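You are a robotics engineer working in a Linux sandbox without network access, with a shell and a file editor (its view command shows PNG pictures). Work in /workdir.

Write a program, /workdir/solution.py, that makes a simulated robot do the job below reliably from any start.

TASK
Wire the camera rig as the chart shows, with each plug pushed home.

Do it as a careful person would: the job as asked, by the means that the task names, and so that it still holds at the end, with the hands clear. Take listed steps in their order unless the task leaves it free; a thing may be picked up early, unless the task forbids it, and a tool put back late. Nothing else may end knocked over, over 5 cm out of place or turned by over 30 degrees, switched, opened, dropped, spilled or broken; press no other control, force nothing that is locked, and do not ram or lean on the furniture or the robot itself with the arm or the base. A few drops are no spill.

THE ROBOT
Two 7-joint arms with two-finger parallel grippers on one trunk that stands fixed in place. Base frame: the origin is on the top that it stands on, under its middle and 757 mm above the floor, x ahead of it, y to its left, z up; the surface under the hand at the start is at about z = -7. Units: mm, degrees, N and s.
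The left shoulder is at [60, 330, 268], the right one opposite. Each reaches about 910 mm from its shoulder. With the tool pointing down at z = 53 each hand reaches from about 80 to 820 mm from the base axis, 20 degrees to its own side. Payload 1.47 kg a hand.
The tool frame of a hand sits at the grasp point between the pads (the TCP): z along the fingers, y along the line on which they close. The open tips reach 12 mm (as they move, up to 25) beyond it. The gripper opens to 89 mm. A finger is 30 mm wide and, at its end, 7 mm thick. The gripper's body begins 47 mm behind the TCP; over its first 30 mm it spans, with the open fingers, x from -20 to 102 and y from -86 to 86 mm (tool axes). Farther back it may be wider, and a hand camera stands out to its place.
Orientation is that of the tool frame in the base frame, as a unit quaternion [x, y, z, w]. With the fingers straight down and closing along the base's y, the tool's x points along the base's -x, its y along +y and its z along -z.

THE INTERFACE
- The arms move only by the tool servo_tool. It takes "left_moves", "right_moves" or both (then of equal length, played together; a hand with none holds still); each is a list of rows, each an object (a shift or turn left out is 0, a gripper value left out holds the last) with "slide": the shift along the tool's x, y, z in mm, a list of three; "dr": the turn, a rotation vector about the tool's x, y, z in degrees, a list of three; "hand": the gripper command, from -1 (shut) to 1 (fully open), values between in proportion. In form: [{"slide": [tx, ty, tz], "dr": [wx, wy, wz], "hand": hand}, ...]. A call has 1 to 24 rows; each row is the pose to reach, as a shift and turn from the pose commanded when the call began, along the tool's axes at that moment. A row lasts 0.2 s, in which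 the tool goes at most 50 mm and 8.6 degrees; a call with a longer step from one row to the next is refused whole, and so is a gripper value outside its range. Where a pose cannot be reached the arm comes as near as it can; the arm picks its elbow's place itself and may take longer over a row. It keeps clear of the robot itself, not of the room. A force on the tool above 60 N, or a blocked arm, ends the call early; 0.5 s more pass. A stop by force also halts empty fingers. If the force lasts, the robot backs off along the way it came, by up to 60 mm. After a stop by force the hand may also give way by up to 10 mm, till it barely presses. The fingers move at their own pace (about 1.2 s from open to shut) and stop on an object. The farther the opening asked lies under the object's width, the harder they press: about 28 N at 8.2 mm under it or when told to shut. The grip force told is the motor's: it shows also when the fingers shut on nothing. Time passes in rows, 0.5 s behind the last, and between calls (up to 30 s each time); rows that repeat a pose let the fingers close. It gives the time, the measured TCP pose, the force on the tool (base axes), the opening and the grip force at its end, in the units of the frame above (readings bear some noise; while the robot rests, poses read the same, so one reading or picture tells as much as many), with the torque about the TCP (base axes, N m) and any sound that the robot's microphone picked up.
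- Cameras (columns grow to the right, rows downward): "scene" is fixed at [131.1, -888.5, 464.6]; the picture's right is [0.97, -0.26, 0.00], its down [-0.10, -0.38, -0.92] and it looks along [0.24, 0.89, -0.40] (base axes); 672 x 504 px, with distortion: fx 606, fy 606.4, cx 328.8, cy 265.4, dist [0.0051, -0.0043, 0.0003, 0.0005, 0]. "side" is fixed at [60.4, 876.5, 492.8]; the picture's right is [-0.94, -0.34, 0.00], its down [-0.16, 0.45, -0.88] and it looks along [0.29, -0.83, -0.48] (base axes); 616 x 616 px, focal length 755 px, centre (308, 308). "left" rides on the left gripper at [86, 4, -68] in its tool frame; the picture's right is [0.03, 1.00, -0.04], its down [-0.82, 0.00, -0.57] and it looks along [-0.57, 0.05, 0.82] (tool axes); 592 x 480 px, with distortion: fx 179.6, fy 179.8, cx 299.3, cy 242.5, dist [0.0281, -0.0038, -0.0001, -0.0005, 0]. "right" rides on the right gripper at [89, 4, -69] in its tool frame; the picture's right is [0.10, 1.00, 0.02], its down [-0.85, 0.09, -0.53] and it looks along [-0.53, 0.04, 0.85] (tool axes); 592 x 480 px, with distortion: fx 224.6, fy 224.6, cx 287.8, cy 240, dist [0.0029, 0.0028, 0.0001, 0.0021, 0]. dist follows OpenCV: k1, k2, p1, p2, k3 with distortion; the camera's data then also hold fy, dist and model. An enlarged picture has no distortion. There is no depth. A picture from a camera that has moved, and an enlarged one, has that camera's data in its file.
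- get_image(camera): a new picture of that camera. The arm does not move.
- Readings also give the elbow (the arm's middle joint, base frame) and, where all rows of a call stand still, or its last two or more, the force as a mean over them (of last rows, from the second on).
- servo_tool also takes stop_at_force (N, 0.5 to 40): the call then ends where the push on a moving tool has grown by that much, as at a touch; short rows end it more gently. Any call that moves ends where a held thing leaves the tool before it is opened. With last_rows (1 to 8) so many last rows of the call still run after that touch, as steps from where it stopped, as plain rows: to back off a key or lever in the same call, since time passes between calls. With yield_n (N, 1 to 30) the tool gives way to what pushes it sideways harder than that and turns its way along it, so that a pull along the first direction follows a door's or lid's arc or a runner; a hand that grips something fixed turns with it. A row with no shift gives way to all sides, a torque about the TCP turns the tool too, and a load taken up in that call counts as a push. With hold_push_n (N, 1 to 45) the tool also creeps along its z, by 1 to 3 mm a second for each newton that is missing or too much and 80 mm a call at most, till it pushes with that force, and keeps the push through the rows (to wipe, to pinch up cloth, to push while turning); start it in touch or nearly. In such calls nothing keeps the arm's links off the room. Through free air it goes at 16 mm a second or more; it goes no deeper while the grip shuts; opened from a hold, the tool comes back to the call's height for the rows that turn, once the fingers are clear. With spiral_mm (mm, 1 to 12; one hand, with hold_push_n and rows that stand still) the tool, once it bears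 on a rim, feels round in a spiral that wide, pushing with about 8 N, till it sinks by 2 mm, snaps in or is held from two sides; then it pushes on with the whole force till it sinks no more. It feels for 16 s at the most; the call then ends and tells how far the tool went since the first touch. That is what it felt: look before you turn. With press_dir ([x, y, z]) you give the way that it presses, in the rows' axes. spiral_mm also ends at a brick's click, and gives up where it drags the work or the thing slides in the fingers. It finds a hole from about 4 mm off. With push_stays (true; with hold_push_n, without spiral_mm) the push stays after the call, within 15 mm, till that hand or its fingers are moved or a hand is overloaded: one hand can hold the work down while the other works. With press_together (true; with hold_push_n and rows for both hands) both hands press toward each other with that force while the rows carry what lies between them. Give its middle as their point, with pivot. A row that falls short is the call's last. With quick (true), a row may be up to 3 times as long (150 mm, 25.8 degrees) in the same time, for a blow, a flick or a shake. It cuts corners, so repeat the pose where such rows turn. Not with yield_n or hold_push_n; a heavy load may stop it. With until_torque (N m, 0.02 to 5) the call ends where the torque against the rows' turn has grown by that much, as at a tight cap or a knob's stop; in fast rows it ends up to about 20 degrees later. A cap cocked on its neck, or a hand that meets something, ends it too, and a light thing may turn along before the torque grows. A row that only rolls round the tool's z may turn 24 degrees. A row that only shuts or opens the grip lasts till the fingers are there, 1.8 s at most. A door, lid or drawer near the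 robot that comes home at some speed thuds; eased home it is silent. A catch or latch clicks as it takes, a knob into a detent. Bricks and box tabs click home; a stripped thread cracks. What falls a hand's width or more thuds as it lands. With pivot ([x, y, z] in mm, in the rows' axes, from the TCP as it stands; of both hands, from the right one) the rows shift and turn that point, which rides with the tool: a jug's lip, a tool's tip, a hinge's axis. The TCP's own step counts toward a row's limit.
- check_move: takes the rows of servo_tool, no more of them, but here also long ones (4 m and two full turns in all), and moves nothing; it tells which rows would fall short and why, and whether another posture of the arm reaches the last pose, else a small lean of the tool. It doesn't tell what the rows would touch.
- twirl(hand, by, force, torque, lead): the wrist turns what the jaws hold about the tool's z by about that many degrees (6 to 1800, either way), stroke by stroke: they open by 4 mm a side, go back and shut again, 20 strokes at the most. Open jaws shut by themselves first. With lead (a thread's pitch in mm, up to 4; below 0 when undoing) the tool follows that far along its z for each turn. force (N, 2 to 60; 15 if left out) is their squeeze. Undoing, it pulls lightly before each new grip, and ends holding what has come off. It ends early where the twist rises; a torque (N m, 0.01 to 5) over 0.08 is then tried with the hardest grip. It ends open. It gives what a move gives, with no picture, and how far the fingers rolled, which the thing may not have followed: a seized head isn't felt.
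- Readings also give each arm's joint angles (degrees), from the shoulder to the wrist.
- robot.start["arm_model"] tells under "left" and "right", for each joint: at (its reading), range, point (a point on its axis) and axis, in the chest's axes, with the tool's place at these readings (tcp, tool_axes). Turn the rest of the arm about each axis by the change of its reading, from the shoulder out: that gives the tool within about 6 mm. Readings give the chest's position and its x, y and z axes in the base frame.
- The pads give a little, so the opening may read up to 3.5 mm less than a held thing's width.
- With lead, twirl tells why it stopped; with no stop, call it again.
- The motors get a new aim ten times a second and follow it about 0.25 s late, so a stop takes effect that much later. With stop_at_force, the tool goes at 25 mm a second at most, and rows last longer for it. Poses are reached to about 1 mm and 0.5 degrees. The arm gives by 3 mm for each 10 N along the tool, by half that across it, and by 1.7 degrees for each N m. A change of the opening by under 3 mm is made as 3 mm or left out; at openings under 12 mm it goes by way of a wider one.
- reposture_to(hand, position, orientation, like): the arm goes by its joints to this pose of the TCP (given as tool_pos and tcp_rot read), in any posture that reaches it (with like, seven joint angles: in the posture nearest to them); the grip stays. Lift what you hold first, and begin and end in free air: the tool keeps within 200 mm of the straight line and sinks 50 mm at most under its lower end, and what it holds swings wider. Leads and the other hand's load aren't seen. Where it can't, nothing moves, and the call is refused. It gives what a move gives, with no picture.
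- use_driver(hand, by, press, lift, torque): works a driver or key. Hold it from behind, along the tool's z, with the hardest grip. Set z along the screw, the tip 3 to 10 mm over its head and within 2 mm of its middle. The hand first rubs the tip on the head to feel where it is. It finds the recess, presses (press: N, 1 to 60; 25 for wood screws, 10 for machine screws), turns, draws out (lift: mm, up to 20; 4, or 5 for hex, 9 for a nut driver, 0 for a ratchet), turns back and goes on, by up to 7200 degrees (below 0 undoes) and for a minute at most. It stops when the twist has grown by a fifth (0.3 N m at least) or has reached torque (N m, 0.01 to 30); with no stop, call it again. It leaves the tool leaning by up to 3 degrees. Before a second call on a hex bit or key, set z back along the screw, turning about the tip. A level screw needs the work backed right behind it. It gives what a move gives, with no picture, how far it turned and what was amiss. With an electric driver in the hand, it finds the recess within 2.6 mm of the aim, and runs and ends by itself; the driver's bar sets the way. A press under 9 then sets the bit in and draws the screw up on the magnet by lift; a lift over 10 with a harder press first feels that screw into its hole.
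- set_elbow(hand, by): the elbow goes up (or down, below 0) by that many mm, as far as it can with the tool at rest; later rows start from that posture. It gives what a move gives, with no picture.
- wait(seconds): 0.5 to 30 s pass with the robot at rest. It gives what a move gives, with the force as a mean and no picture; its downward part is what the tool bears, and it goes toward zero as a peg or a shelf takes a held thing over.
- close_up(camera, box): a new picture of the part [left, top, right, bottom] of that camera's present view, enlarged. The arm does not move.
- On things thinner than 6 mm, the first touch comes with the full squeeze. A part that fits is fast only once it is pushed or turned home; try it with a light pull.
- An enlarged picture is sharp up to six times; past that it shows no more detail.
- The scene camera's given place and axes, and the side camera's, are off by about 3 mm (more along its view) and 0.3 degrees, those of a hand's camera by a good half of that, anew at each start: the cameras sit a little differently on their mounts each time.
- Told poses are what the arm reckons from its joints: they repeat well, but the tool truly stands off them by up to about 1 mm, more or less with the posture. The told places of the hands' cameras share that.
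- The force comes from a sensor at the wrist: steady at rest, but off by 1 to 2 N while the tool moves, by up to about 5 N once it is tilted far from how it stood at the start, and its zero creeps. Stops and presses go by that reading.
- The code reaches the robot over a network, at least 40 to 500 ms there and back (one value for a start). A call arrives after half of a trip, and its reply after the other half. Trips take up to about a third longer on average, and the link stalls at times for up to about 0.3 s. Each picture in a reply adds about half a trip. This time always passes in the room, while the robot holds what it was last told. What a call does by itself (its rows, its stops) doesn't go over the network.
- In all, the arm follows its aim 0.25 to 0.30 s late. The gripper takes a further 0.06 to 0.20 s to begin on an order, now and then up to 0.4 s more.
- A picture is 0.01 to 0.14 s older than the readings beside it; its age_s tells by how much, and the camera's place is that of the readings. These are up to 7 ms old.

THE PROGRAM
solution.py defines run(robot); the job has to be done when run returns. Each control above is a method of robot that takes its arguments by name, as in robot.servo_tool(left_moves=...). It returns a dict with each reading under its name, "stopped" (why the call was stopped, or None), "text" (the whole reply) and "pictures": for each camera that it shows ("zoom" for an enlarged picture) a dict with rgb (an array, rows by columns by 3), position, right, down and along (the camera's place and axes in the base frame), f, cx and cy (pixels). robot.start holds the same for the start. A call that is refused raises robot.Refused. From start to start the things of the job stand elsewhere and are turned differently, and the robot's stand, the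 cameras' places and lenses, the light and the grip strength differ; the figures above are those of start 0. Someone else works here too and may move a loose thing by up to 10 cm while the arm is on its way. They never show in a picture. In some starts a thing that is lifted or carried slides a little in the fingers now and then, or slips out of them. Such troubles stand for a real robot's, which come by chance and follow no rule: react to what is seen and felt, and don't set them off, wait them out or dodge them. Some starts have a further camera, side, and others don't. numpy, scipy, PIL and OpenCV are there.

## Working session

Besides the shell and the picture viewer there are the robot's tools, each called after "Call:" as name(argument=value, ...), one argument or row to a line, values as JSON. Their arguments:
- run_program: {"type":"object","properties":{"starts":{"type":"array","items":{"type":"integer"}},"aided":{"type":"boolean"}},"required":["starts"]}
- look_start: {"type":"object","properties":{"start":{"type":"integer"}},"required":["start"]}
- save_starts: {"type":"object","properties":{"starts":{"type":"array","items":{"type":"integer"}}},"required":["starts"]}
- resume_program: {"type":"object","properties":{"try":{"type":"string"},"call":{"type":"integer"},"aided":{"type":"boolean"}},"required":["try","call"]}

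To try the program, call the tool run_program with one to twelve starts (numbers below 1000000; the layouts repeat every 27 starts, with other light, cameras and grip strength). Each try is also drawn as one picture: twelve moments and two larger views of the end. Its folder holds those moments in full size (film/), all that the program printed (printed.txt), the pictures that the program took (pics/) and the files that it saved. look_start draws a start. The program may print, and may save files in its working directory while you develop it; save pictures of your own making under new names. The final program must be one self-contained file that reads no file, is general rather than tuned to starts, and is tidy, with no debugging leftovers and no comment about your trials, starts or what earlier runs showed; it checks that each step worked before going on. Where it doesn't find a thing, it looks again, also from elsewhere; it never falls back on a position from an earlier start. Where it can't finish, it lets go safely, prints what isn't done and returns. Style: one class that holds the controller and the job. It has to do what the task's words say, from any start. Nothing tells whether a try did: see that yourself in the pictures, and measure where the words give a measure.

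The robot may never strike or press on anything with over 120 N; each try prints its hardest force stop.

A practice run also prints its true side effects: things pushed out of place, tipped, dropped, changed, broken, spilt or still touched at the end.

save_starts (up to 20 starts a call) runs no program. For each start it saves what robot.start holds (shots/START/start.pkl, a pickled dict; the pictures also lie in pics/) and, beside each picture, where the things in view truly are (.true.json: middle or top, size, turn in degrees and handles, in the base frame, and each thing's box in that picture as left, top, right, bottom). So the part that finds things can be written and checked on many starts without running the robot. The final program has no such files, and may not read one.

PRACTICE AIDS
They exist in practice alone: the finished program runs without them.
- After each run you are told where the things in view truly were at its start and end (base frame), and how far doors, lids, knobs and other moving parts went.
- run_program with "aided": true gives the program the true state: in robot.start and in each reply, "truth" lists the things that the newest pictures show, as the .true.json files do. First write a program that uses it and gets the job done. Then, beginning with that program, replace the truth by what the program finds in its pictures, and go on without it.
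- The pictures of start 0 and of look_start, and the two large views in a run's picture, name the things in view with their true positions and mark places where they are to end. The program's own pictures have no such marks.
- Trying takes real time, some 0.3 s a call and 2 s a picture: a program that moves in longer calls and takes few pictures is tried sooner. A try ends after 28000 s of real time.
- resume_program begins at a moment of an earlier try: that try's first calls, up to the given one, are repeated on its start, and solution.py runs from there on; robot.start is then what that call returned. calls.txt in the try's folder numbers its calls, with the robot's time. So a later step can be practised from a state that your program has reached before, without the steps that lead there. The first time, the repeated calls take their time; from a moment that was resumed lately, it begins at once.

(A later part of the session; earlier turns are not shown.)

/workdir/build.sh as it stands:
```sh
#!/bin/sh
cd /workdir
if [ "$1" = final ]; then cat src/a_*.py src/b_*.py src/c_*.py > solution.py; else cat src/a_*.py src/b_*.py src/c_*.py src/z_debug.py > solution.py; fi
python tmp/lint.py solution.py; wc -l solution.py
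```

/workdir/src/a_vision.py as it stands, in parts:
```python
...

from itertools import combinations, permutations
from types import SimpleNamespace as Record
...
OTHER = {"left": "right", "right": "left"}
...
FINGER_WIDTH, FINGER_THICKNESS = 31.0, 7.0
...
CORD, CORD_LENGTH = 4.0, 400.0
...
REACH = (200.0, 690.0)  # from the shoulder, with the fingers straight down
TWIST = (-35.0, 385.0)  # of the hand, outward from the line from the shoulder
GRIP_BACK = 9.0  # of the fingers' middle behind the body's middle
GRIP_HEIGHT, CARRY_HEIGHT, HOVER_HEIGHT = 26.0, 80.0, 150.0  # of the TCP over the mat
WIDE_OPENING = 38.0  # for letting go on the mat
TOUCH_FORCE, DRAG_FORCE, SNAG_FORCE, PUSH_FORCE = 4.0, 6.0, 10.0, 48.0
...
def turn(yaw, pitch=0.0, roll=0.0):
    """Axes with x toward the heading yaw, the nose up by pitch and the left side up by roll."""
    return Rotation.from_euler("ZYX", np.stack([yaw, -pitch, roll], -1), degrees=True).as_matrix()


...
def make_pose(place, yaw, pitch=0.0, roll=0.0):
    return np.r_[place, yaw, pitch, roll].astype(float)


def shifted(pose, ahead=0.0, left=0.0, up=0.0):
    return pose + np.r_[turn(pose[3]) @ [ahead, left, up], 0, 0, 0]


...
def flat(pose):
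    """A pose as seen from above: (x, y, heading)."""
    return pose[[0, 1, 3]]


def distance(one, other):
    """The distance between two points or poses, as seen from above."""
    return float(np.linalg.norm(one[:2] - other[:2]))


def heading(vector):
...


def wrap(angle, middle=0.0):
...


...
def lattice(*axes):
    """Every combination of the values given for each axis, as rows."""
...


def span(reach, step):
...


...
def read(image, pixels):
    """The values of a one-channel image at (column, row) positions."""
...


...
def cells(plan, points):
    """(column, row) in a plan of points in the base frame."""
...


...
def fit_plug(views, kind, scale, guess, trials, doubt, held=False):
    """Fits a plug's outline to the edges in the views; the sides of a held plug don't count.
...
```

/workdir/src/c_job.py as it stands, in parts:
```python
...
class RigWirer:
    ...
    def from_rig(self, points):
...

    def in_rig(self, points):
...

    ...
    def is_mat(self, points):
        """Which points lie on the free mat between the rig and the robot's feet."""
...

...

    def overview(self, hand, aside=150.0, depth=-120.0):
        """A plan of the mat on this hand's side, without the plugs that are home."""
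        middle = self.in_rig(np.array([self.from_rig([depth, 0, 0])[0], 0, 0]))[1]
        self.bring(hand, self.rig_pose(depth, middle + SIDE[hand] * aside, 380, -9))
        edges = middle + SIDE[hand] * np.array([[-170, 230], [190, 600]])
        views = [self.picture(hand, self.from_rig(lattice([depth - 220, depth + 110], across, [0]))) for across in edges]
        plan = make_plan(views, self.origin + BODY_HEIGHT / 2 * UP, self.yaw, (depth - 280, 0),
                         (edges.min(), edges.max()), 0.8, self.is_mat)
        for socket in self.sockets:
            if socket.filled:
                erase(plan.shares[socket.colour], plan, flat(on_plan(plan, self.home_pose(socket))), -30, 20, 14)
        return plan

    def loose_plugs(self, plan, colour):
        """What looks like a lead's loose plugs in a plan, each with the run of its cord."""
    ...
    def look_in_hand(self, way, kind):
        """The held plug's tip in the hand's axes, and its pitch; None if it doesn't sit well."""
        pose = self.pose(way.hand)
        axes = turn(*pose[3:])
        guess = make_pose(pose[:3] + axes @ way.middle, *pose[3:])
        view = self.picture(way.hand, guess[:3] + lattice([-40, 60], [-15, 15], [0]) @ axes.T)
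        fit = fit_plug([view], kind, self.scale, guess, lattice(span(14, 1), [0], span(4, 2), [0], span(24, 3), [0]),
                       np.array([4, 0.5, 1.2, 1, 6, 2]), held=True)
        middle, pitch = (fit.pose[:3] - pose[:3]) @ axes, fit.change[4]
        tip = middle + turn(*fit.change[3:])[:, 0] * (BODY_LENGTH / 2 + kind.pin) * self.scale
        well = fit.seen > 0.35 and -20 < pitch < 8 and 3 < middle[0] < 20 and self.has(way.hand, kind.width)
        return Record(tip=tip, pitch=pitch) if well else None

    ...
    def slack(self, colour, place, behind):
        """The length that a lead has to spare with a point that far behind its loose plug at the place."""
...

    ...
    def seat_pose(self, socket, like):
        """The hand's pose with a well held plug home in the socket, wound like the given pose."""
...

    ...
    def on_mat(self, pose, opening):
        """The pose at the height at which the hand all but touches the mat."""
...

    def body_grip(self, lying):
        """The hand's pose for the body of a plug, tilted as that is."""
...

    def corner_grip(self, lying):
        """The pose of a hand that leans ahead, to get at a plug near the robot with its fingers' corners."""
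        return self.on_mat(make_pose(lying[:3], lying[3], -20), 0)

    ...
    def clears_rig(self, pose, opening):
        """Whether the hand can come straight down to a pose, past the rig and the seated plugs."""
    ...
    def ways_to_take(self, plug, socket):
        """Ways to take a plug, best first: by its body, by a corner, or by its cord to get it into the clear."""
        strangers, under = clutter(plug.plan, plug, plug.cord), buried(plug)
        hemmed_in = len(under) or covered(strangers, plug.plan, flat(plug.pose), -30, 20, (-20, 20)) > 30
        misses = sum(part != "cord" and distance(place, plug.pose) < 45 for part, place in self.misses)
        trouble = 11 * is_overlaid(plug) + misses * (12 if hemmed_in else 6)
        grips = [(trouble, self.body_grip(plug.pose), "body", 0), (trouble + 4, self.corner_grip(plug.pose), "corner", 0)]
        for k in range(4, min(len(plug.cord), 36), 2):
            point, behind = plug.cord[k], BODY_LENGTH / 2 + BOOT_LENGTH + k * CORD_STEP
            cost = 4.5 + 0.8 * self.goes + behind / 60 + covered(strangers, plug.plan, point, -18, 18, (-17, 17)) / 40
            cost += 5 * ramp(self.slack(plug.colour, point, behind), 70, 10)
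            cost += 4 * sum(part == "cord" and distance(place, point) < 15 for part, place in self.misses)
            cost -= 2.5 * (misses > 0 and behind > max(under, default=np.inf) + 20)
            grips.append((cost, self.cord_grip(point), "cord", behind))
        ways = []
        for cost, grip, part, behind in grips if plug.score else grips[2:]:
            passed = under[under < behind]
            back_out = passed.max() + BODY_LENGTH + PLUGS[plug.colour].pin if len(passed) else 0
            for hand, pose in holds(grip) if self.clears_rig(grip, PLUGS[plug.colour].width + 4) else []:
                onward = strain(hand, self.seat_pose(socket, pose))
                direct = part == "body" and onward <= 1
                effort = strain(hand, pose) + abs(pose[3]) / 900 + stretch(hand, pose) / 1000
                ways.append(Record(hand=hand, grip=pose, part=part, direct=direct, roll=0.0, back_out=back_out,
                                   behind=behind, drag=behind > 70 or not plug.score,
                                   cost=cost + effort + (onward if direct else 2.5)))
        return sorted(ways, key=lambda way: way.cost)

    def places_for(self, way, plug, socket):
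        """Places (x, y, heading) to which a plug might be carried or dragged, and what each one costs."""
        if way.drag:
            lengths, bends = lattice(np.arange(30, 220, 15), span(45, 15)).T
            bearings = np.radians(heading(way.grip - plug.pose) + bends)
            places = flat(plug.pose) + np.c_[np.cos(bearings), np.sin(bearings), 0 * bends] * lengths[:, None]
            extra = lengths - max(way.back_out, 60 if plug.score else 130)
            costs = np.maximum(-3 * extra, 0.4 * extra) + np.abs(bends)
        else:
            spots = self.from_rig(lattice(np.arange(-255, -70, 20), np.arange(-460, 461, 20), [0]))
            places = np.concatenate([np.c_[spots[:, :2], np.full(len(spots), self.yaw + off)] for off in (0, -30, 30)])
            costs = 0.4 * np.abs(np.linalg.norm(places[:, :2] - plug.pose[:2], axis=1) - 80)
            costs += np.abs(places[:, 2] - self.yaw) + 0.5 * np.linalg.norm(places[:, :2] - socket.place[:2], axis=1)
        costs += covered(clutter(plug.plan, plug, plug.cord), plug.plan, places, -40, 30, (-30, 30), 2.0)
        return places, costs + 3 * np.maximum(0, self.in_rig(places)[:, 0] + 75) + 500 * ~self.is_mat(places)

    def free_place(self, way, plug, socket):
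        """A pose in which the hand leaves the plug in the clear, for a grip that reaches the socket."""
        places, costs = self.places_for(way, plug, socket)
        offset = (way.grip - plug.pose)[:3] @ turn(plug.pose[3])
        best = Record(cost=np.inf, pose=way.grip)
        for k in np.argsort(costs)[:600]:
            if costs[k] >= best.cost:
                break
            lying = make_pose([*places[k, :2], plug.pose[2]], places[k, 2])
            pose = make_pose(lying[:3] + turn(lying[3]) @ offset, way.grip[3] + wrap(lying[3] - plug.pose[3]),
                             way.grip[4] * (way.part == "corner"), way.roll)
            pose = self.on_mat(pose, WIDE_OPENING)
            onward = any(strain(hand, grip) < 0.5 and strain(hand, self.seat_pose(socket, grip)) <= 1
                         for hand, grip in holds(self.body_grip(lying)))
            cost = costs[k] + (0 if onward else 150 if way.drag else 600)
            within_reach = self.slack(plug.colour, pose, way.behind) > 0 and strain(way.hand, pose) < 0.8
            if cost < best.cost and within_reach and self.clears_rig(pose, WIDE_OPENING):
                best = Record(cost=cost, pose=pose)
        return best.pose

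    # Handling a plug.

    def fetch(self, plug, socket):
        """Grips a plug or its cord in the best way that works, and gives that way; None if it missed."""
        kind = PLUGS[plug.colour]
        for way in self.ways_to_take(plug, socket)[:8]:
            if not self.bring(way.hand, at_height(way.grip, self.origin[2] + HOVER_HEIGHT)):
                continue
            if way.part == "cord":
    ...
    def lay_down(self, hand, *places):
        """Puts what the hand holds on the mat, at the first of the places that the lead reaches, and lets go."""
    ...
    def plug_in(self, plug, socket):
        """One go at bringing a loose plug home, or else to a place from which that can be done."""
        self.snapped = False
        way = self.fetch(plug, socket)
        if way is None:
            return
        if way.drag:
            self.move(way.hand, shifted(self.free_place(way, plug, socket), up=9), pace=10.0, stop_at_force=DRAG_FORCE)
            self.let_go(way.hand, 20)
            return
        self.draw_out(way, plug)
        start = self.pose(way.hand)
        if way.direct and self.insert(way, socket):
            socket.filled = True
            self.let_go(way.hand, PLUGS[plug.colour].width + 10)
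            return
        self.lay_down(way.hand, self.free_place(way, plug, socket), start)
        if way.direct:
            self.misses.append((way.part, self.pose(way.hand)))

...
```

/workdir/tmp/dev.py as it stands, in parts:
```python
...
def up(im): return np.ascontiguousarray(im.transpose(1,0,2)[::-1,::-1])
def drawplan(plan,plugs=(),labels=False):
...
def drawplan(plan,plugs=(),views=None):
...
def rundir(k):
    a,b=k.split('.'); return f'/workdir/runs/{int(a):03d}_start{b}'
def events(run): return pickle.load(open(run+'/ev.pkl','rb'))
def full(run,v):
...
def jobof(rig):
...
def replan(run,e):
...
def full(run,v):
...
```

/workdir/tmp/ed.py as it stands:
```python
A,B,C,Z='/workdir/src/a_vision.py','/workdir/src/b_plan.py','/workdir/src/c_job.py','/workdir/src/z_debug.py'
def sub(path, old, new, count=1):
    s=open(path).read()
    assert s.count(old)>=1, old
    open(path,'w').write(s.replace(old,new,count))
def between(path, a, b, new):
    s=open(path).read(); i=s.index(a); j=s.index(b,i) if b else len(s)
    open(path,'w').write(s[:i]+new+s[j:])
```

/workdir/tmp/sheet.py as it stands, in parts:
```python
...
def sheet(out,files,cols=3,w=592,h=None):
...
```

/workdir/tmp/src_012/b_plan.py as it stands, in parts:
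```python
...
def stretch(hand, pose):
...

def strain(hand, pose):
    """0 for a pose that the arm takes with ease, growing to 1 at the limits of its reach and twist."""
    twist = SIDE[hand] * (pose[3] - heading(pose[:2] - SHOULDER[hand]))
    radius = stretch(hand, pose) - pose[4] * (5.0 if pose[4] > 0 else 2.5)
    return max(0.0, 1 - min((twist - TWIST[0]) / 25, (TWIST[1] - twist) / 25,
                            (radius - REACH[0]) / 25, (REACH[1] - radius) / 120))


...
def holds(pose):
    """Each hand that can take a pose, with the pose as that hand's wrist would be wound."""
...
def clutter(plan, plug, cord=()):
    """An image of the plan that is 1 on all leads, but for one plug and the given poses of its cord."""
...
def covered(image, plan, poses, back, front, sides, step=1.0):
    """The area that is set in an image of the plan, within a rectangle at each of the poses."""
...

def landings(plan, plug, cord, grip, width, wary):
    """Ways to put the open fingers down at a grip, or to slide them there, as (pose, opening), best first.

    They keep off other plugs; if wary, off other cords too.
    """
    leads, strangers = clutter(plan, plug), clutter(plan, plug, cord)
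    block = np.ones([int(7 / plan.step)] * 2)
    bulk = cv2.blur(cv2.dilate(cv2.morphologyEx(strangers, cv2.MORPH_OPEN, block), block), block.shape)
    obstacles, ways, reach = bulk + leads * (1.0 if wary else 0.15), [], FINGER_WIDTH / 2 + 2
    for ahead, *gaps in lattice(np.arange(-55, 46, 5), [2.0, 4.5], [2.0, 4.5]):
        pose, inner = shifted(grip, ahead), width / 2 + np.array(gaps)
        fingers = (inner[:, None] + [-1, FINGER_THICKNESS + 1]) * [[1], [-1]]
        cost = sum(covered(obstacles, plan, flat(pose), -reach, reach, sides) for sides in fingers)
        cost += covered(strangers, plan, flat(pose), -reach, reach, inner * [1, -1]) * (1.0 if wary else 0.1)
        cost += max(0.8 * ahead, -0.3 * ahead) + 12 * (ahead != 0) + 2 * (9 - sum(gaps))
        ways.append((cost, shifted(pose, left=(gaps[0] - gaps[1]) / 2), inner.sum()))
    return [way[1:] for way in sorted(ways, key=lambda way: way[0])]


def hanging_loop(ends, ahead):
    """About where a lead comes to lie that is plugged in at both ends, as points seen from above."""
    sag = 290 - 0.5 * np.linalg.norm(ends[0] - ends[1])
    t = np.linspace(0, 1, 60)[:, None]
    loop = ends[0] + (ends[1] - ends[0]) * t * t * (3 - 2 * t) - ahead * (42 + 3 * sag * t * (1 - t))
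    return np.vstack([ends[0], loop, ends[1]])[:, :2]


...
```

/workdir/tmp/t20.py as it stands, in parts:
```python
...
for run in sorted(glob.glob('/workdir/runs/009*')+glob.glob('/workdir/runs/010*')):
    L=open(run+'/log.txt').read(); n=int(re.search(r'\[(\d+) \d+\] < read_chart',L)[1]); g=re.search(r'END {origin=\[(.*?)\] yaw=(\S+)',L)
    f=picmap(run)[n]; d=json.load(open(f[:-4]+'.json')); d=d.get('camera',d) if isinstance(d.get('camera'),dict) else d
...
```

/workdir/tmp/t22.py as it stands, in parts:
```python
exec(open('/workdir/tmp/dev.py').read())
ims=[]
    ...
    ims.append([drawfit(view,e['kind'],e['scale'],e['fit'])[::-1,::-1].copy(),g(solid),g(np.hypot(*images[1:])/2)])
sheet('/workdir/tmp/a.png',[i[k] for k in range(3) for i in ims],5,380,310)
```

```bash
cd /workdir && python - <<'EOF'
exec(open('/workdir/tmp/ed.py').read())
sub(C,"""        fit = fit_plug([view], kind, self.scale, guess, lattice(span(14, 1), [0], span(4, 2), [0], span(24, 3), [0]),
                       np.array([4, 0.5, 1.2, 1, 6, 2]), held=True)
""","""        trials = lattice(span(14, 1), [0], span(4, 2), [0], span(33, 3), [0])
        trials[:, 2] += GRIP_BACK * np.sin(np.radians(trials[:, 4]))
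        fit = fit_plug([view], kind, self.scale, guess, trials, np.array([4, 0.5, 1.6, 1, 8, 2]), held=True)
""")
sub(C,"-20 < pitch < 8 and","-20 < pitch < 10 and")
sub(B,"""    radius = stretch(hand, pose) - pose[4] * (5.0 if pose[4] > 0 else 2.5)
""","""    lean = pose[4] * np.cos(np.radians(twist))
    radius = stretch(hand, pose) - lean * (5.0 if lean > 0 else 2.5)
""")
between(B,"def landings(","def hanging_loop",'''def landings(plan, plug, cord, grip, width, wary):
    """Ways to put the open fingers down at a grip, or to slide them to a plug, as (pose, opening), best first.

    They keep off other plugs and the plug's own cord; if wary, off other cords too.
    """
    strangers = clutter(plan, plug, cord)
    own, block = clutter(plan, plug) - strangers, np.ones([int(7 / plan.step)] * 2)
    bulk = cv2.blur(cv2.dilate(cv2.morphologyEx(strangers, cv2.MORPH_OPEN, block), block), block.shape)
    obstacles, ways, reach = bulk + strangers * (1.0 if wary else 0.15), [], FINGER_WIDTH / 2 + 2
    for ahead, *gaps in lattice(np.arange(-55, 46, 5) if width > 2 * CORD else [0], [2.0, 4.5], [2.0, 4.5]):
        pose, inner = flat(shifted(grip, ahead)), width / 2 + np.array(gaps)
        cost = max(0.8 * ahead, -0.3 * ahead) + 12 * (ahead != 0) + 2 * (9 - sum(gaps))
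        cost += covered(strangers, plan, pose, -reach, reach, inner * [1, -1]) * (1.0 if wary else 0.1)
        for sides in (inner[:, None] + [-1, FINGER_THICKNESS + 1]) * [[1], [-1]]:
            cost += covered(obstacles, plan, pose, -reach, reach, sides)
            cost += covered(own, plan, pose, -reach, max(0, -ahead), sides)
        ways.append((cost, shifted(grip, ahead, (gaps[0] - gaps[1]) / 2), inner.sum()))
    return [way[1:] for way in sorted(ways, key=lambda way: way[0])]


''')
between(C,"    def places_for(","    # Handling a plug.",'''    def places_for(self, way, plug, socket):
        """Places (x, y, heading) to which a plug might be carried or dragged, and what each one costs."""
        if way.drag:
            lengths, bends = lattice(np.arange(30, 220, 15), span(75, 15)).T
            bearings = np.radians(heading(way.grip - plug.pose) + bends)
            places = flat(plug.pose) + np.c_[lengths * np.cos(bearings), lengths * np.sin(bearings), bends]
            extra = lengths - max(way.back_out, 60 if plug.score else 130)
            costs = np.maximum(-3 * extra, 0.4 * extra) + np.abs(bends)
        else:
            spots = self.from_rig(lattice(np.arange(-255, -70, 20), np.arange(-460, 461, 20), [0]))
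            places = np.concatenate([np.c_[spots[:, :2], np.full(len(spots), self.yaw + off)] for off in (0, -30, 30)])
            costs = 0.4 * np.abs(np.linalg.norm(places[:, :2] - plug.pose[:2], axis=1) - 80)
            costs += np.abs(places[:, 2] - self.yaw) + 0.5 * np.linalg.norm(places[:, :2] - socket.place[:2], axis=1)
        costs += covered(clutter(plug.plan, plug, plug.cord), plug.plan, places, -40, 30, (-30, 30), 2.0)
        return places, costs + 3 * np.maximum(0, self.in_rig(places)[:, 0] + 75) + 500 * ~self.is_mat(places)

    def free_place(self, way, plug, socket):
        """A pose in which the hand leaves the plug in the clear, for a grip that reaches the socket, and its cost."""
        places, costs = self.places_for(way, plug, socket)
        offset = (way.grip - plug.pose)[:3] @ turn(plug.pose[3])
        pitches = (0, LEAN) if way.drag else (LEAN if way.part == "corner" else 0,)
        best = Record(cost=NO_PLACE, pose=way.grip)
        for k, pitch in product(np.argsort(costs)[:600], pitches):
            if costs[k] >= best.cost:
                break
            lying = make_pose([*places[k, :2], plug.pose[2]], places[k, 2])
            pose = make_pose(shifted(lying, *offset)[:3], way.grip[3] + wrap(lying[3] - plug.pose[3]), pitch, way.roll)
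            if self.slack(plug.colour, pose, way.behind) < 0 or strain(way.hand, pose) > 0.8:
                continue
            onward = any(strain(hand, grip) < 0.5 and strain(hand, self.seat_pose(socket, grip)) <= 1
                         for hand, grip in holds(self.body_grip(lying)))
            cost = costs[k] + abs(pitch) + (0 if onward else 150 if way.drag else 600)
            if cost < best.cost and self.clears_rig(self.on_mat(pose, WIDE_OPENING), WIDE_OPENING):
                best = Record(cost=cost, pose=self.on_mat(pose, WIDE_OPENING))
        return best

''')
sub(C,"""        return sorted(ways, key=lambda way: way.cost)

    def places_for""","""        enough = min((way.cost for way in ways if not way.drag), default=np.inf)
        for way in (way for way in ways if way.drag):
            way.cost += self.free_place(way, plug, socket).cost / 80 if way.cost < enough else 3
        return sorted(ways, key=lambda way: way.cost)

    def places_for""")
sub(C,"shifted(self.free_place(way, plug, socket), up=9), pace=10.0, stop_at_force=DRAG_FORCE)","shifted(self.free_place(way, plug, socket).pose, up=9), pace=10.0,\n                      stop_at_force=DRAG_FORCE)")
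sub(C,"self.lay_down(way.hand, self.free_place(way, plug, socket), start)","self.lay_down(way.hand, self.free_place(way, plug, socket).pose, start)")
sub(C,"make_pose(lying[:3], lying[3], -20), 0)","make_pose(lying[:3], lying[3], LEAN), 0)")
sub(A,"WIDE_OPENING = 38.0","LEAN = -20.0  # the pitch of a hand that works near the robot's foot\nNO_PLACE = 2000.0  # the cost of finding no place for a plug\nWIDE_OPENING = 38.0")
EOF
./build.sh; cat > tmp/t23.py <<'EOF'
exec(open('/workdir/tmp/dev.py').read())
import re
ims=[]
for run in sorted(sum((glob.glob('/workdir/runs/'+a) for a in sys.argv[1:]),[])):
    E=events(run); L=open(run+'/log.txt').read().split('\n'); last=None
    for l in L:
        m=re.match(r'\[(\d+) \d+\] > plug_in \[\{colour=(\w+) pose=\[\s*(\S+) (\S+).*name=(.*?) colour',l)
        if m: last=m
        if '< fetch' in l and 'drag=True' in l and not (run.endswith('16') and int(last[1]) in (347,394,408)):
            n,col=int(last[1]),last[2]; at=np.array([float(last[3]),float(last[4])]); P=[]
            for e in sorted((e for e in E if e['tag']=='plan' and e['where']=='overview' and n-12<e['call']<=n),key=lambda e:-e['call']):
                plan,V=replan(run,e); j=jobof(e['rig']); P=[p for p in j.loose_plugs(plan,col) if distance(p.pose,at)<5]
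                if P: break
            if not P: continue
            p=P[0]; so=[s for s in j.sockets if s.name==last[5]][0]; im=drawplan(plan,P,V)
            t=time.time(); w=j.ways_to_take(p,so)[0]; t=time.time()-t; pl=j.free_place(w,p,so)
            print(run[-11:],n,col,w.part,w.hand,round(w.behind),'out',round(w.back_out),w.drag,round(w.cost,1),(pl.pose-w.grip)[[0,1,3,4]].round(),round(pl.cost),round(t,1))
            a,b=[tuple(cells(plan,q).astype(int).tolist()) for q in (w.grip,pl.pose)]
            cv2.arrowedLine(im,a,b,(0,128,255) if w.drag else (255,0,255),2)
            im=up(im); cv2.putText(im,f'{run[-2:]}:{n}',(5,im.shape[0]-10),0,1,(0,255,255),2); ims.append(im)
sheet('/workdir/tmp/a.png',ims,4,480,190)
EOF
python tmp/t23.py '009*' '010*' '012*'
```

```text
UNDEFINED product in free_place
long line 336 121
long line 584 121
long line 594 121
long line 727 121
long line 728 121
long line 936 121
long line 1086 122
1534 solution.pyTraceback (most recent call last):
  File "/workdir/tmp/t23.py", line 16, in <module>
    t=time.time(); w=j.ways_to_take(p,so)[0]; t=time.time()-t; pl=j.free_place(w,p,so)
                                                                  ~~~~~~~~~~~~^^^^^^^^
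  File "/workdir/src/c_job.py", line 392, in free_place
    for k, pitch in product(np.argsort(costs)[:600], pitches):
                    ^^^^^^^
NameError: name 'product' is not defined. Did you mean: 'project'?
```

View /workdir/tmp/a.png

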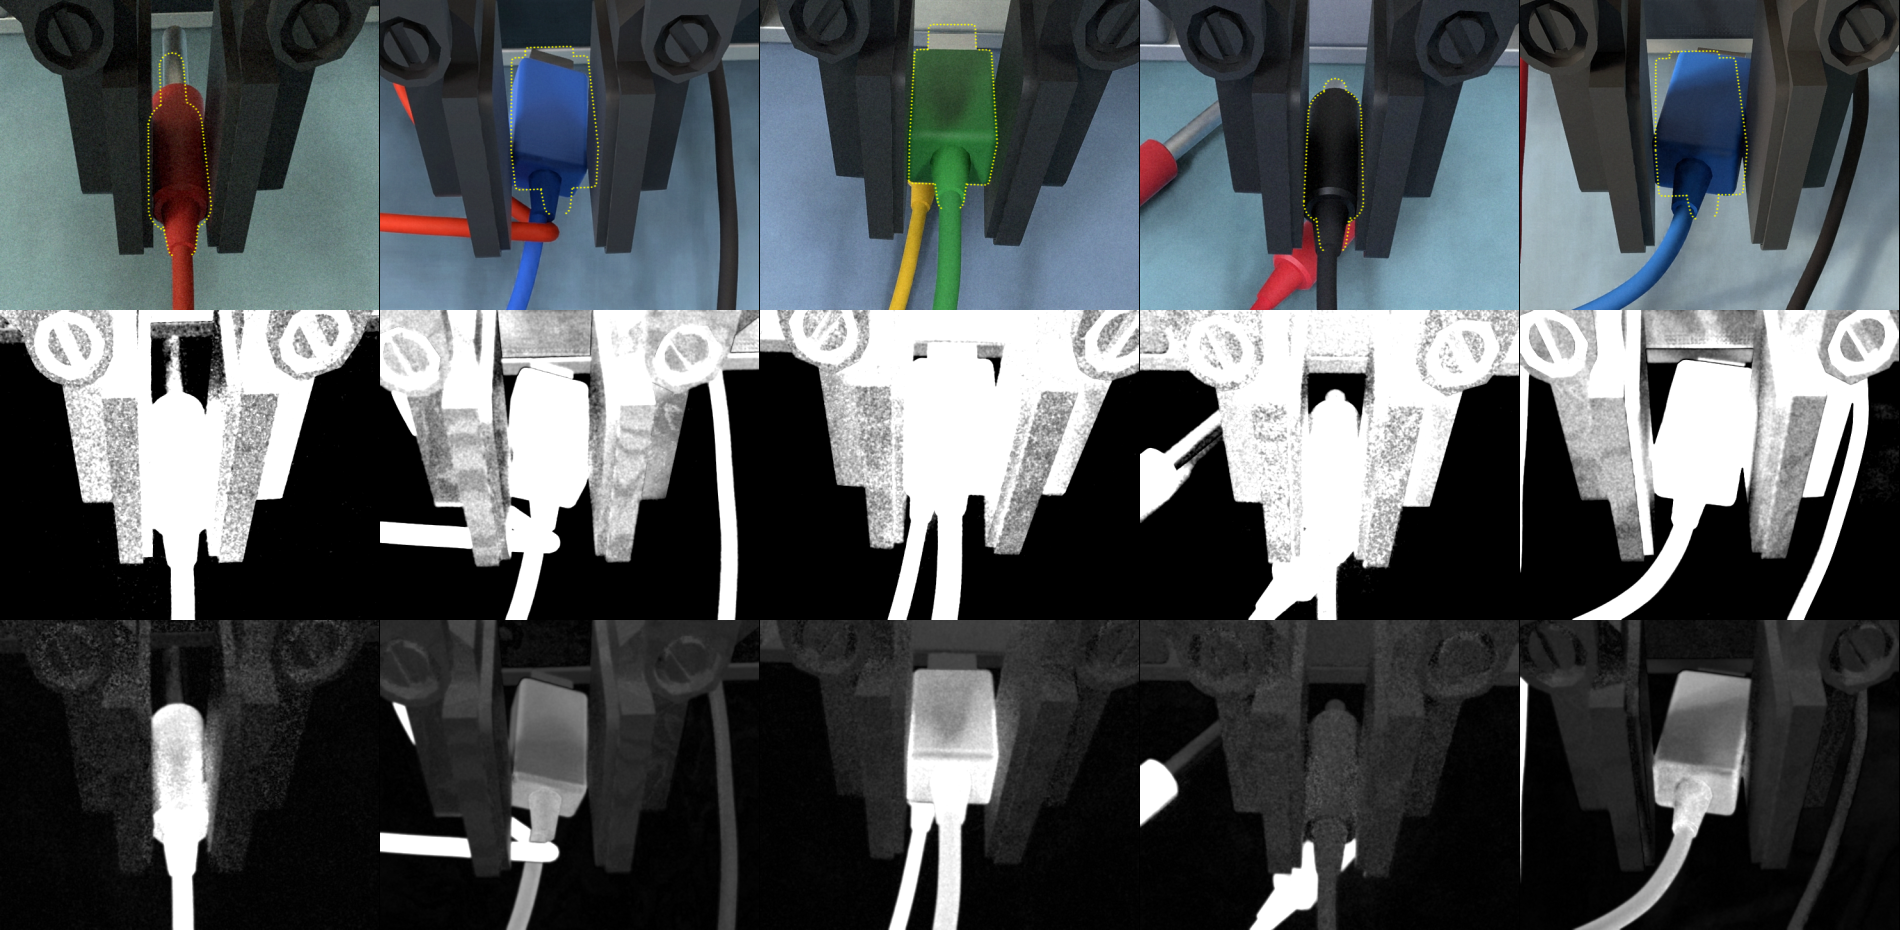

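```bash
cd /workdir && sed -i 's/from itertools import combinations, permutations/from itertools import combinations, permutations, product/' src/a_vision.py && ./build.sh | grep -v long; python tmp/t23.py '009*' '010*' '012*'
```

```text
1534 solution.py
/009_start2 334 blue body left 0 out 0 False 0.4 [ -38. -176.  -16.    0.] 78 0.0
/009_start4 217 black body right 0 out 0 False 0.4 [ 71. 106.  39.   0.] 60 0.0
/009_start5 142 white cord left 56 out 0 False 14.3 [ -42. -160.  -30.    0.] 98 0.0
/009_start8 361 blue body left 0 out 0 False 0.8 [  -8. -223.   34.    0.] 93 0.0
010_start13 169 yellow cord right 86 out 0 True 9.5 [-95. -16.  30.   0.] 36 0.4
010_start13 295 white cord left 46 out 67 False 11.6 [-98.  -2. -55.   0.] 78 0.0
010_start14 217 white body right 0 out 0 False 0.5 [ -22. -123.  -51.    0.] 59 0.0
010_start14 261 white body right 0 out 0 False 0.3 [ 21.  97. -11.   0.] 64 0.0
010_start14 279 white body right 0 out 0 False 0.3 [ 43. -17. -23.   0.] 60 0.0
010_start14 369 black body right 0 out 0 False 0.4 [ 12.  78. -10.   0.] 39 0.0
010_start14 416 black body right 0 out 0 False 0.4 [ 60.  37. -25.   0.] 48 0.0
010_start14 432 black body right 0 out 0 False 0.4 [59. 51.  7.  0.] 39 0.0
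010_start14 570 blue body left 0 out 0 False 0.6 [ -30. -113.  -54.    0.] 114 0.0
012_start15 341 white body right 0 out 0 False 0.4 [  3. -87.  -9.   0.] 64 0.0
012_start16 333 blue body left 0 out 0 False 11.3 [  33. -126.   23.    0.] 60 0.2
012_start16 380 blue cord left 46 out 43 False 9.7 [   7. -129.   11.    0.] 68 0.0
012_start17 269 red body left 0 out 0 False 11.3 [42. 83. -4.  0.] 50 0.1
012_start18 339 blue cord left 86 out 55 True 11.8 [ 14. -95.  15.   0.] 27 0.1
```

View /workdir/tmp/a.png

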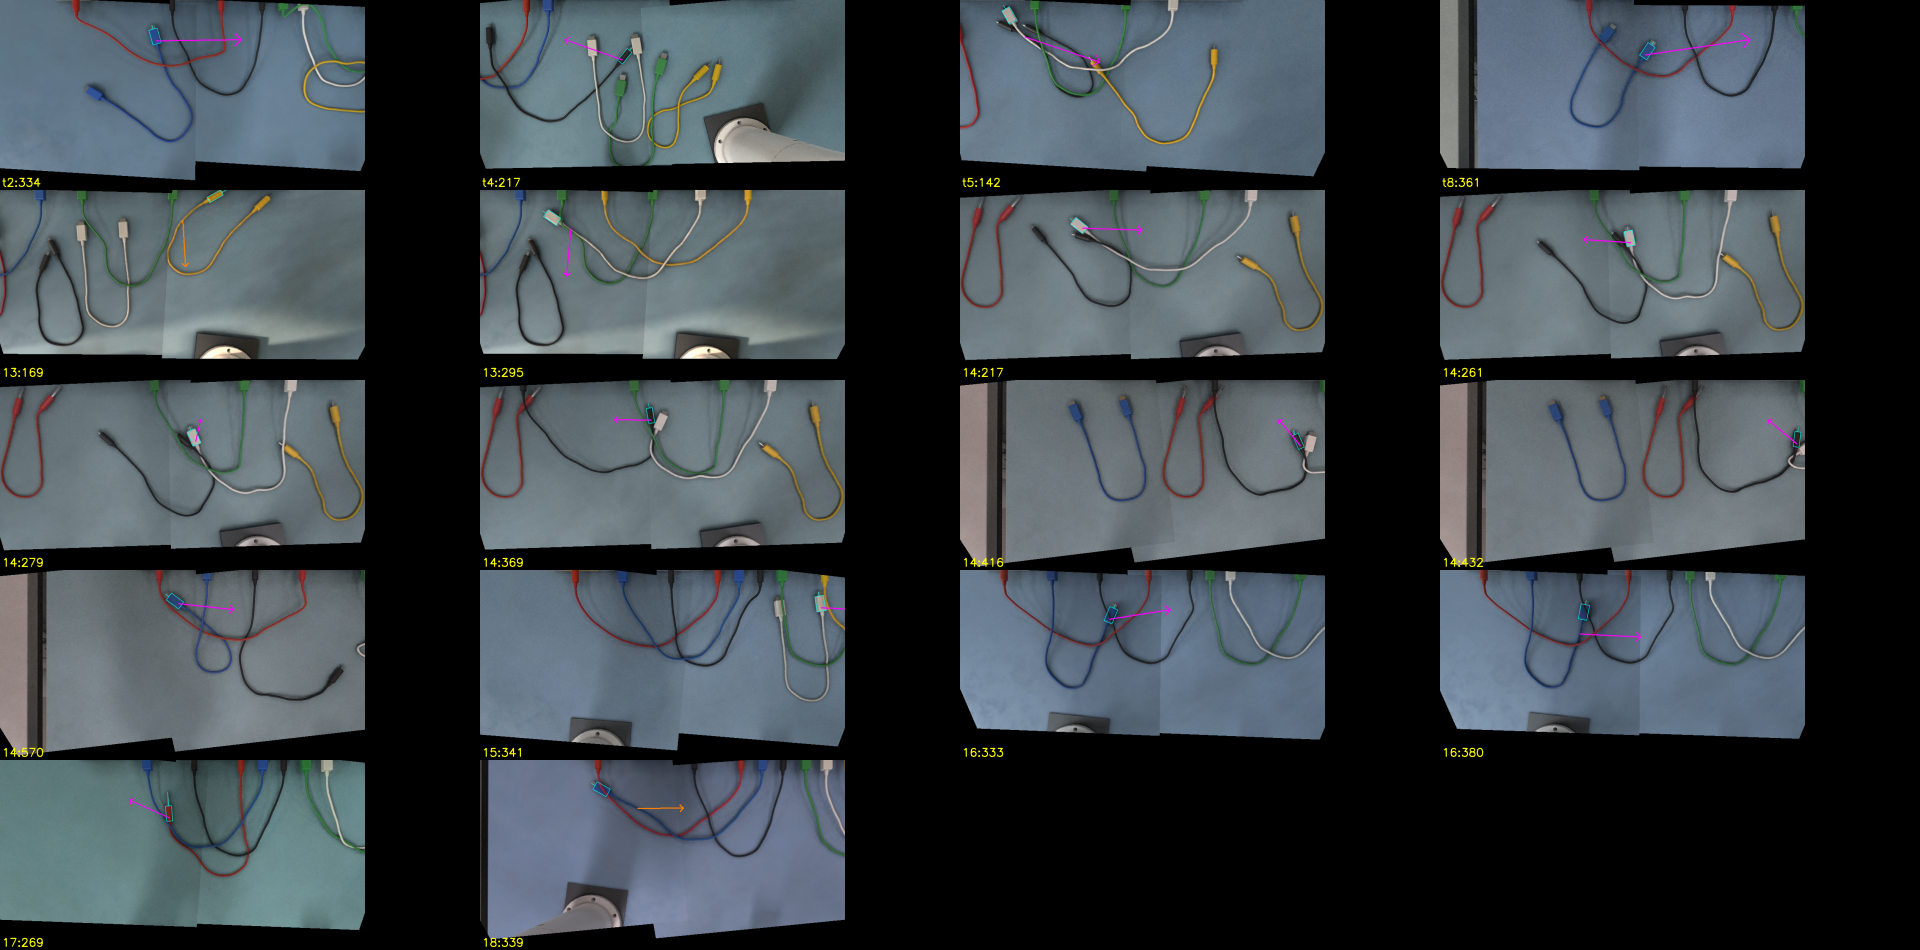

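```bash
cd /workdir && python - <<'EOF'
exec(open('/workdir/tmp/ed.py').read())
sub(C,"way.cost += self.free_place(way, plug, socket).cost / 80 if way.cost < enough else 3","way.cost += max(0, self.free_place(way, plug, socket).cost - 80) / 100 if way.cost < enough else 3")
sub(C,"            cost -= 2.5 * (misses > 0 and behind > max(under, default=np.inf) + 20)\n","            cost += (2.0 if behind < max(under) + 20 else -2.5 * (misses > 0)) if len(under) else 0\n")
sub(C,"trouble = 11 * is_overlaid","trouble = 13 * is_overlaid")
sub('/workdir/tmp/t23.py',"t=time.time(); w=j.ways_to_take(p,so)[0]","t=time.time(); w=j.ways_to_take(p,so)[0]\n            if w.cost<2: j.misses=[('body',p.pose)]; j.goes=1\n            w=j.ways_to_take(p,so)[0]")
EOF
./build.sh | grep -v long; python tmp/t23.py '009*' '010*' '012*'
```

```text
1534 solution.py
/009_start2 334 blue cord left 96 out 107 True 7.2 [-119.  -13.    0.    0.] 5 0.3
/009_start4 217 black cord right 126 out 133 True 7.8 [-81. 126.   0.   0.] 7 0.3
/009_start5 142 white cord left 156 out 147 True 15.2 [  53. -179.   30.    0.] 68 0.3
/009_start8 361 blue cord left 66 out 87 False 7.0 [ -22. -253.   34.    0.] 93 0.0
010_start13 169 yellow cord right 86 out 0 True 9.1 [-95. -16.  30.   0.] 36 0.5
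010_start13 295 white cord left 46 out 67 False 11.6 [-98.  -2. -55.   0.] 78 0.0
010_start14 217 white body right 0 out 0 False 12.5 [ -22. -123.  -51.    0.] 59 0.0
010_start14 261 white body right 0 out 0 False 12.3 [ 21.  97. -11.   0.] 64 0.0
010_start14 279 white body right 0 out 0 False 12.3 [ 43. -17. -23.   0.] 60 0.0
010_start14 369 black body right 0 out 0 False 12.4 [ 12.  78. -10.   0.] 39 0.0
010_start14 416 black cord right 86 out 108 True 10.3 [-53. 146. -45.   0.] 50 0.1
010_start14 432 black cord right 76 out 98 True 8.5 [-61.  91. -15.   0.] 19 0.2
010_start14 570 blue cord left 156 out 167 True 9.6 [  22. -159.   30.    0.] 172 0.1
012_start15 341 white cord right 156 out 172 True 8.2 [-136.  227.  -45.    0.] 54 0.1
012_start16 333 blue cord left 96 out 107 True 11.4 [-46. 229. -45.   0.] 230 0.3
012_start16 380 blue cord right 96 out 112 True 11.5 [-118.   19.    0.  -20.] 173 0.3
012_start17 269 red cord left 116 out 92 True 11.7 [  94. -160.   60.    0.] 148 0.2
012_start18 339 blue cord left 86 out 55 True 11.5 [ 14. -95.  15.   0.] 27 0.1
```

View /workdir/tmp/a.png

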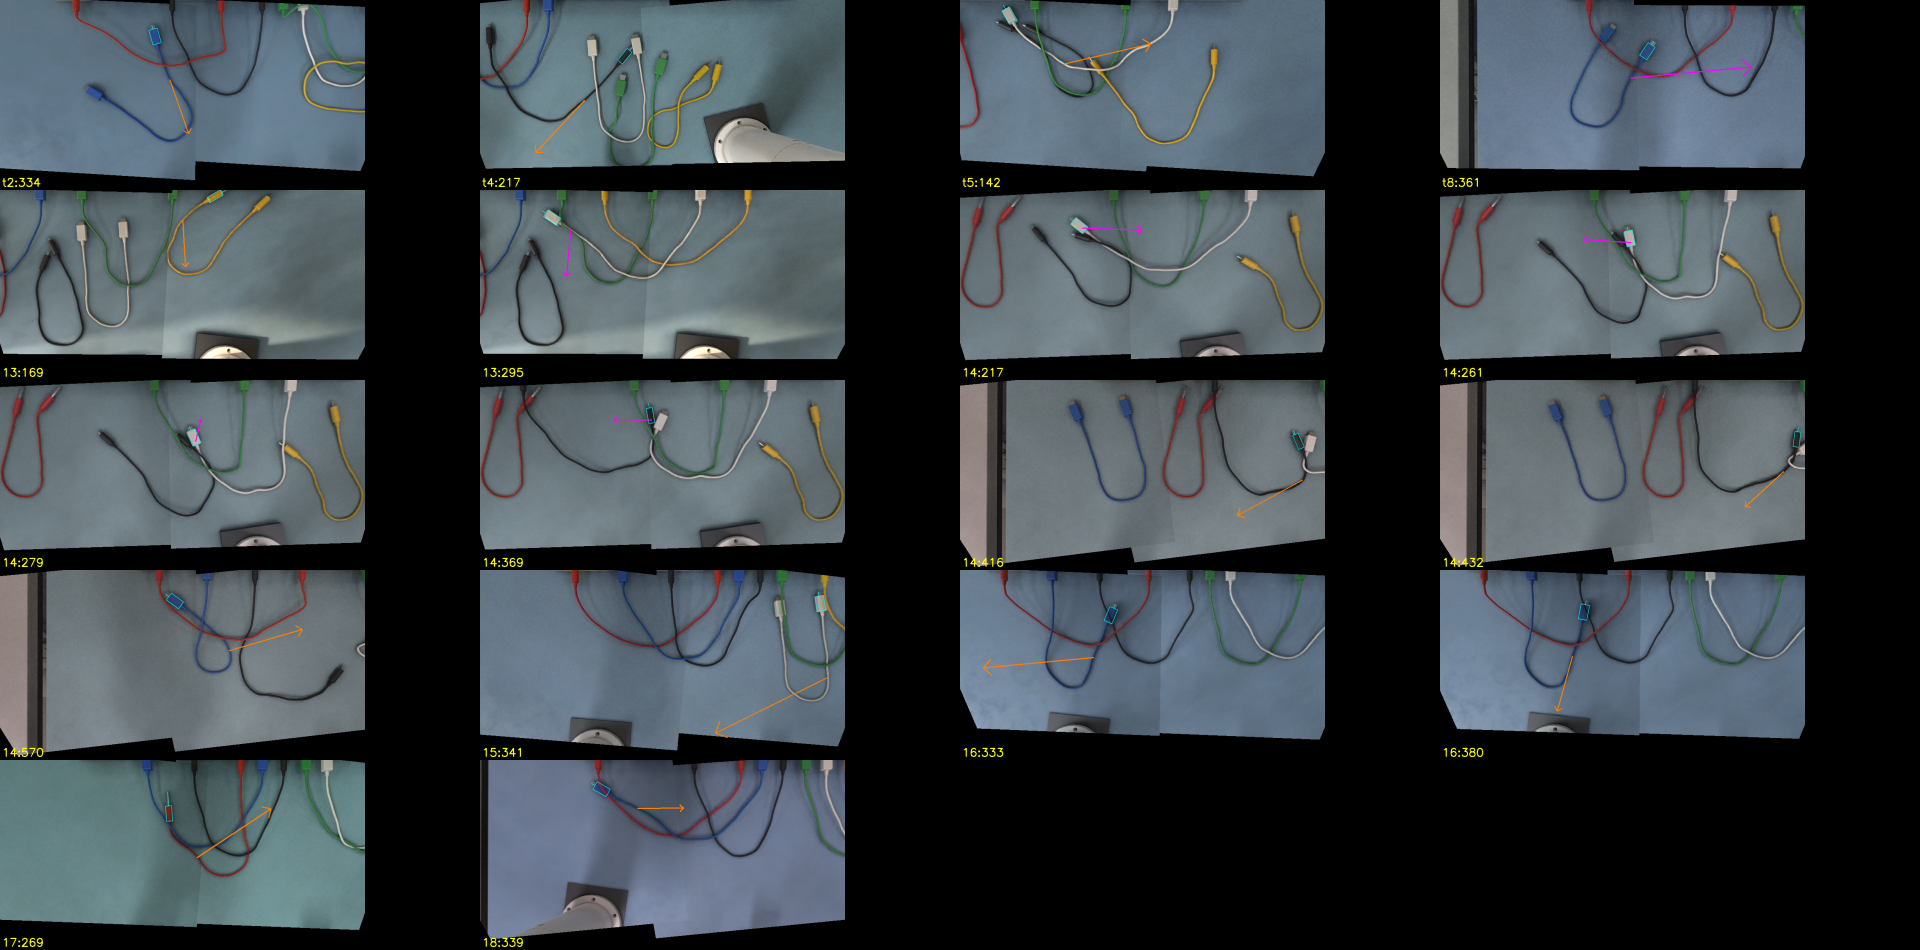

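```bash
cd /workdir && python - <<'EOF'
exec(open('/workdir/tmp/ed.py').read())
between(C,"            lengths, bends = lattice(np.arange(30, 220, 15)","        else:\n            spots",'''            lengths, bends = lattice(np.arange(30, 220, 15), span(60, 10)).T
            bearings = np.radians(heading(way.grip - plug.pose) + bends)
            along = np.c_[np.cos(bearings), np.sin(bearings)]
            places = flat(plug.pose) + np.c_[along * lengths[:, None], bends]
            paths = np.linspace(way.grip[:2], places[:, :2] + along * distance(way.grip, plug.pose), 120)
            crossed = read(leads, cells(plug.plan, paths)).sum(0) * np.linalg.norm(paths[1] - paths[0], axis=1)
            extra = lengths - max(way.back_out, 60 if plug.score else 130)
            costs = np.maximum(-3 * extra, 0.4 * extra) + 1.5 * np.abs(bends) + 8 * crossed
''')
sub(C,'''        if way.drag:
            lengths, bends''','''        leads = clutter(plug.plan, plug, plug.cord)
        if way.drag:
            lengths, bends''')
sub(C,"costs += covered(clutter(plug.plan, plug, plug.cord), plug.plan, places,","costs += covered(leads, plug.plan, places,")
sub(B,"""                            (radius - REACH[0]) / 25, (REACH[1] - radius) / 120))""","""                            (radius - REACH[0]) / 25, (REACH[1] - radius) / 120,
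                            (stretch(OTHER[hand], pose) - ARM_ROOM) / 25))""")
sub(A,"TWIST = (","ARM_ROOM = 160.0  # from the other shoulder\nTWIST = (")
EOF
./build.sh | grep -v long; python tmp/t23.py '009*' '010*' '012*' | grep True
```

```text
1540 solution.py
/009_start2 334 blue cord left 96 out 107 True 7.2 [-119.  -13.    0.    0.] 5 0.4
/009_start4 217 black cord right 126 out 133 True 7.8 [-81. 126.   0.   0.] 7 0.4
/009_start5 142 white cord left 146 out 147 True 16.0 [  46. -178.   30.    0.] 155 0.4
010_start13 169 yellow cord right 86 out 0 True 9.1 [-85.  10.  20.   0.] 36 0.8
010_start14 416 black cord right 86 out 108 True 10.3 [-66. 133. -40.   0.] 65 0.2
010_start14 432 black cord right 76 out 98 True 8.5 [-71.  80. -10.   0.] 19 0.3
010_start14 570 blue cord left 156 out 167 True 10.1 [  22. -159.   30.    0.] 220 0.1
012_start15 341 white cord right 156 out 172 True 8.4 [-183.   26.  -10.    0.] 97 0.2
012_start16 333 blue cord left 96 out 107 True 11.9 [-76. 228. -40.   0.] 283 0.5
012_start17 269 red cord left 106 out 92 True 12.5 [-95. -99.  10.   0.] 174 0.3
012_start18 339 blue cord left 86 out 55 True 11.5 [  -4. -107.   10.    0.] 33 0.1
```

View /workdir/tmp/a.png

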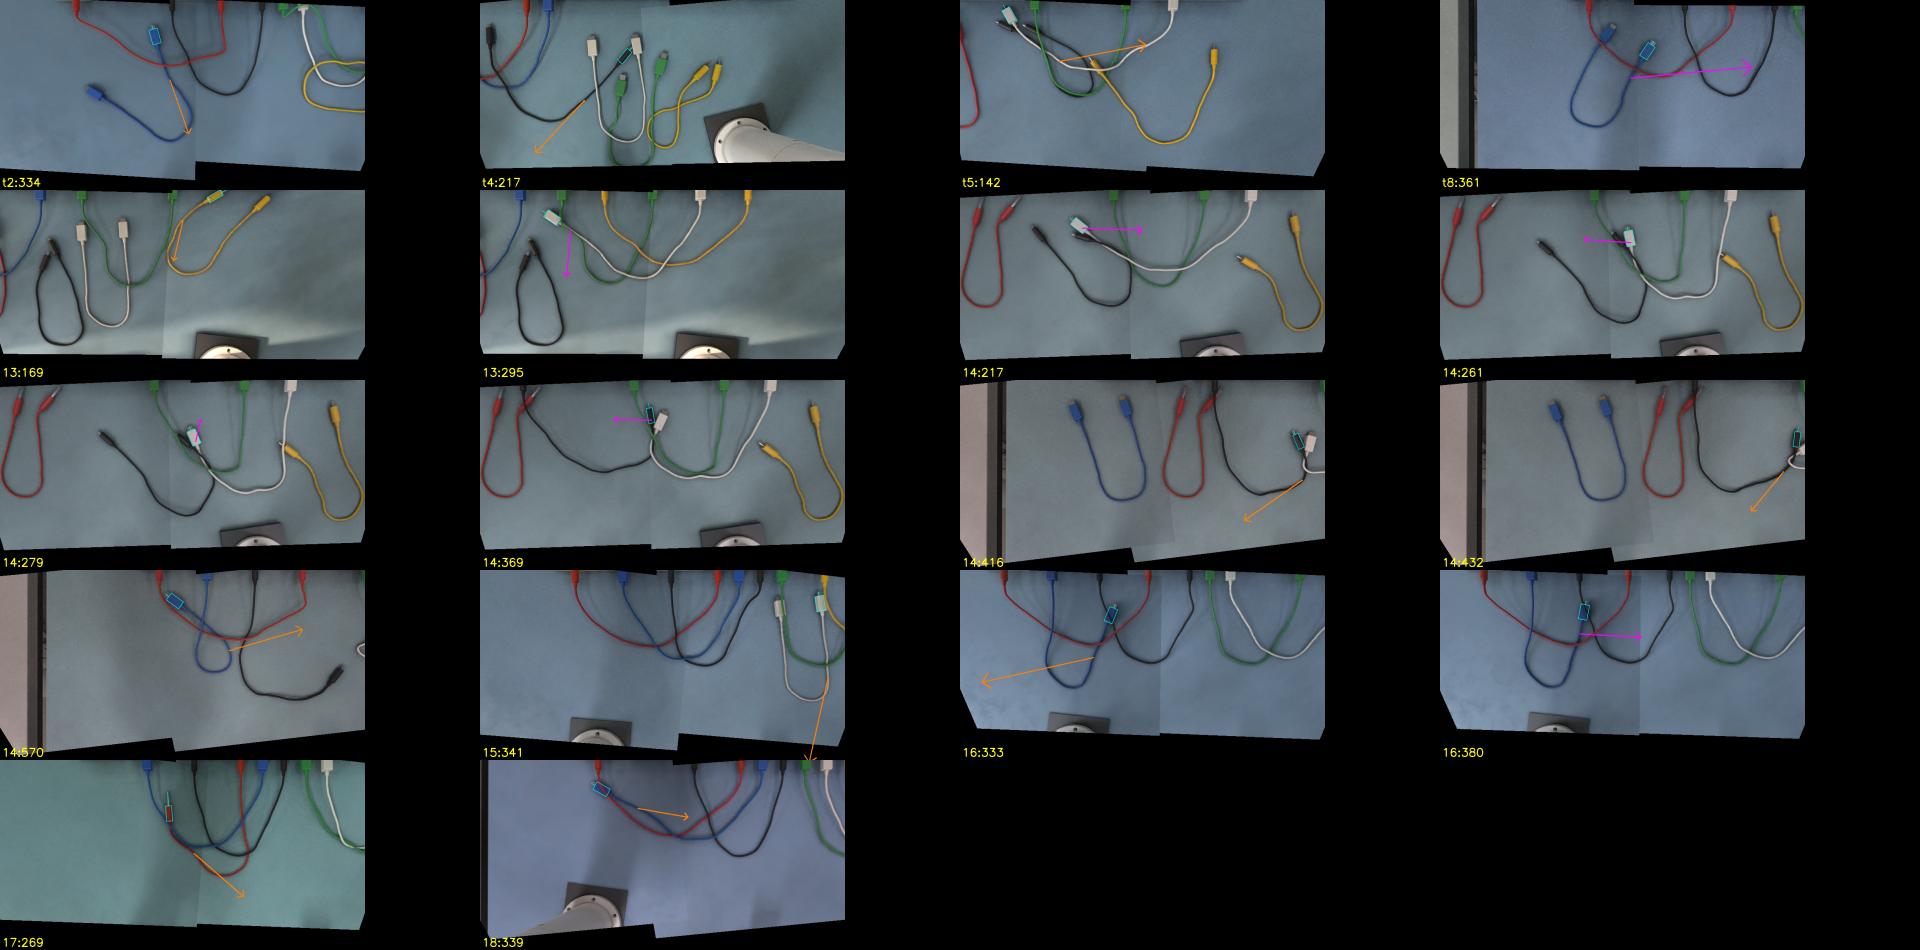

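```bash
cd /workdir && python - <<'EOF'
exec(open('/workdir/tmp/ed.py').read())
sub(C,"+ 1.5 * np.abs(bends) + 8 * crossed\n","+ 1.5 * np.abs(bends) + 8 * crossed\n            costs += 500 * ~self.is_mat(np.c_[paths[-1], 0 * bends])\n")
EOF
./build.sh | grep -v long
```

```text
1541 solution.py
```

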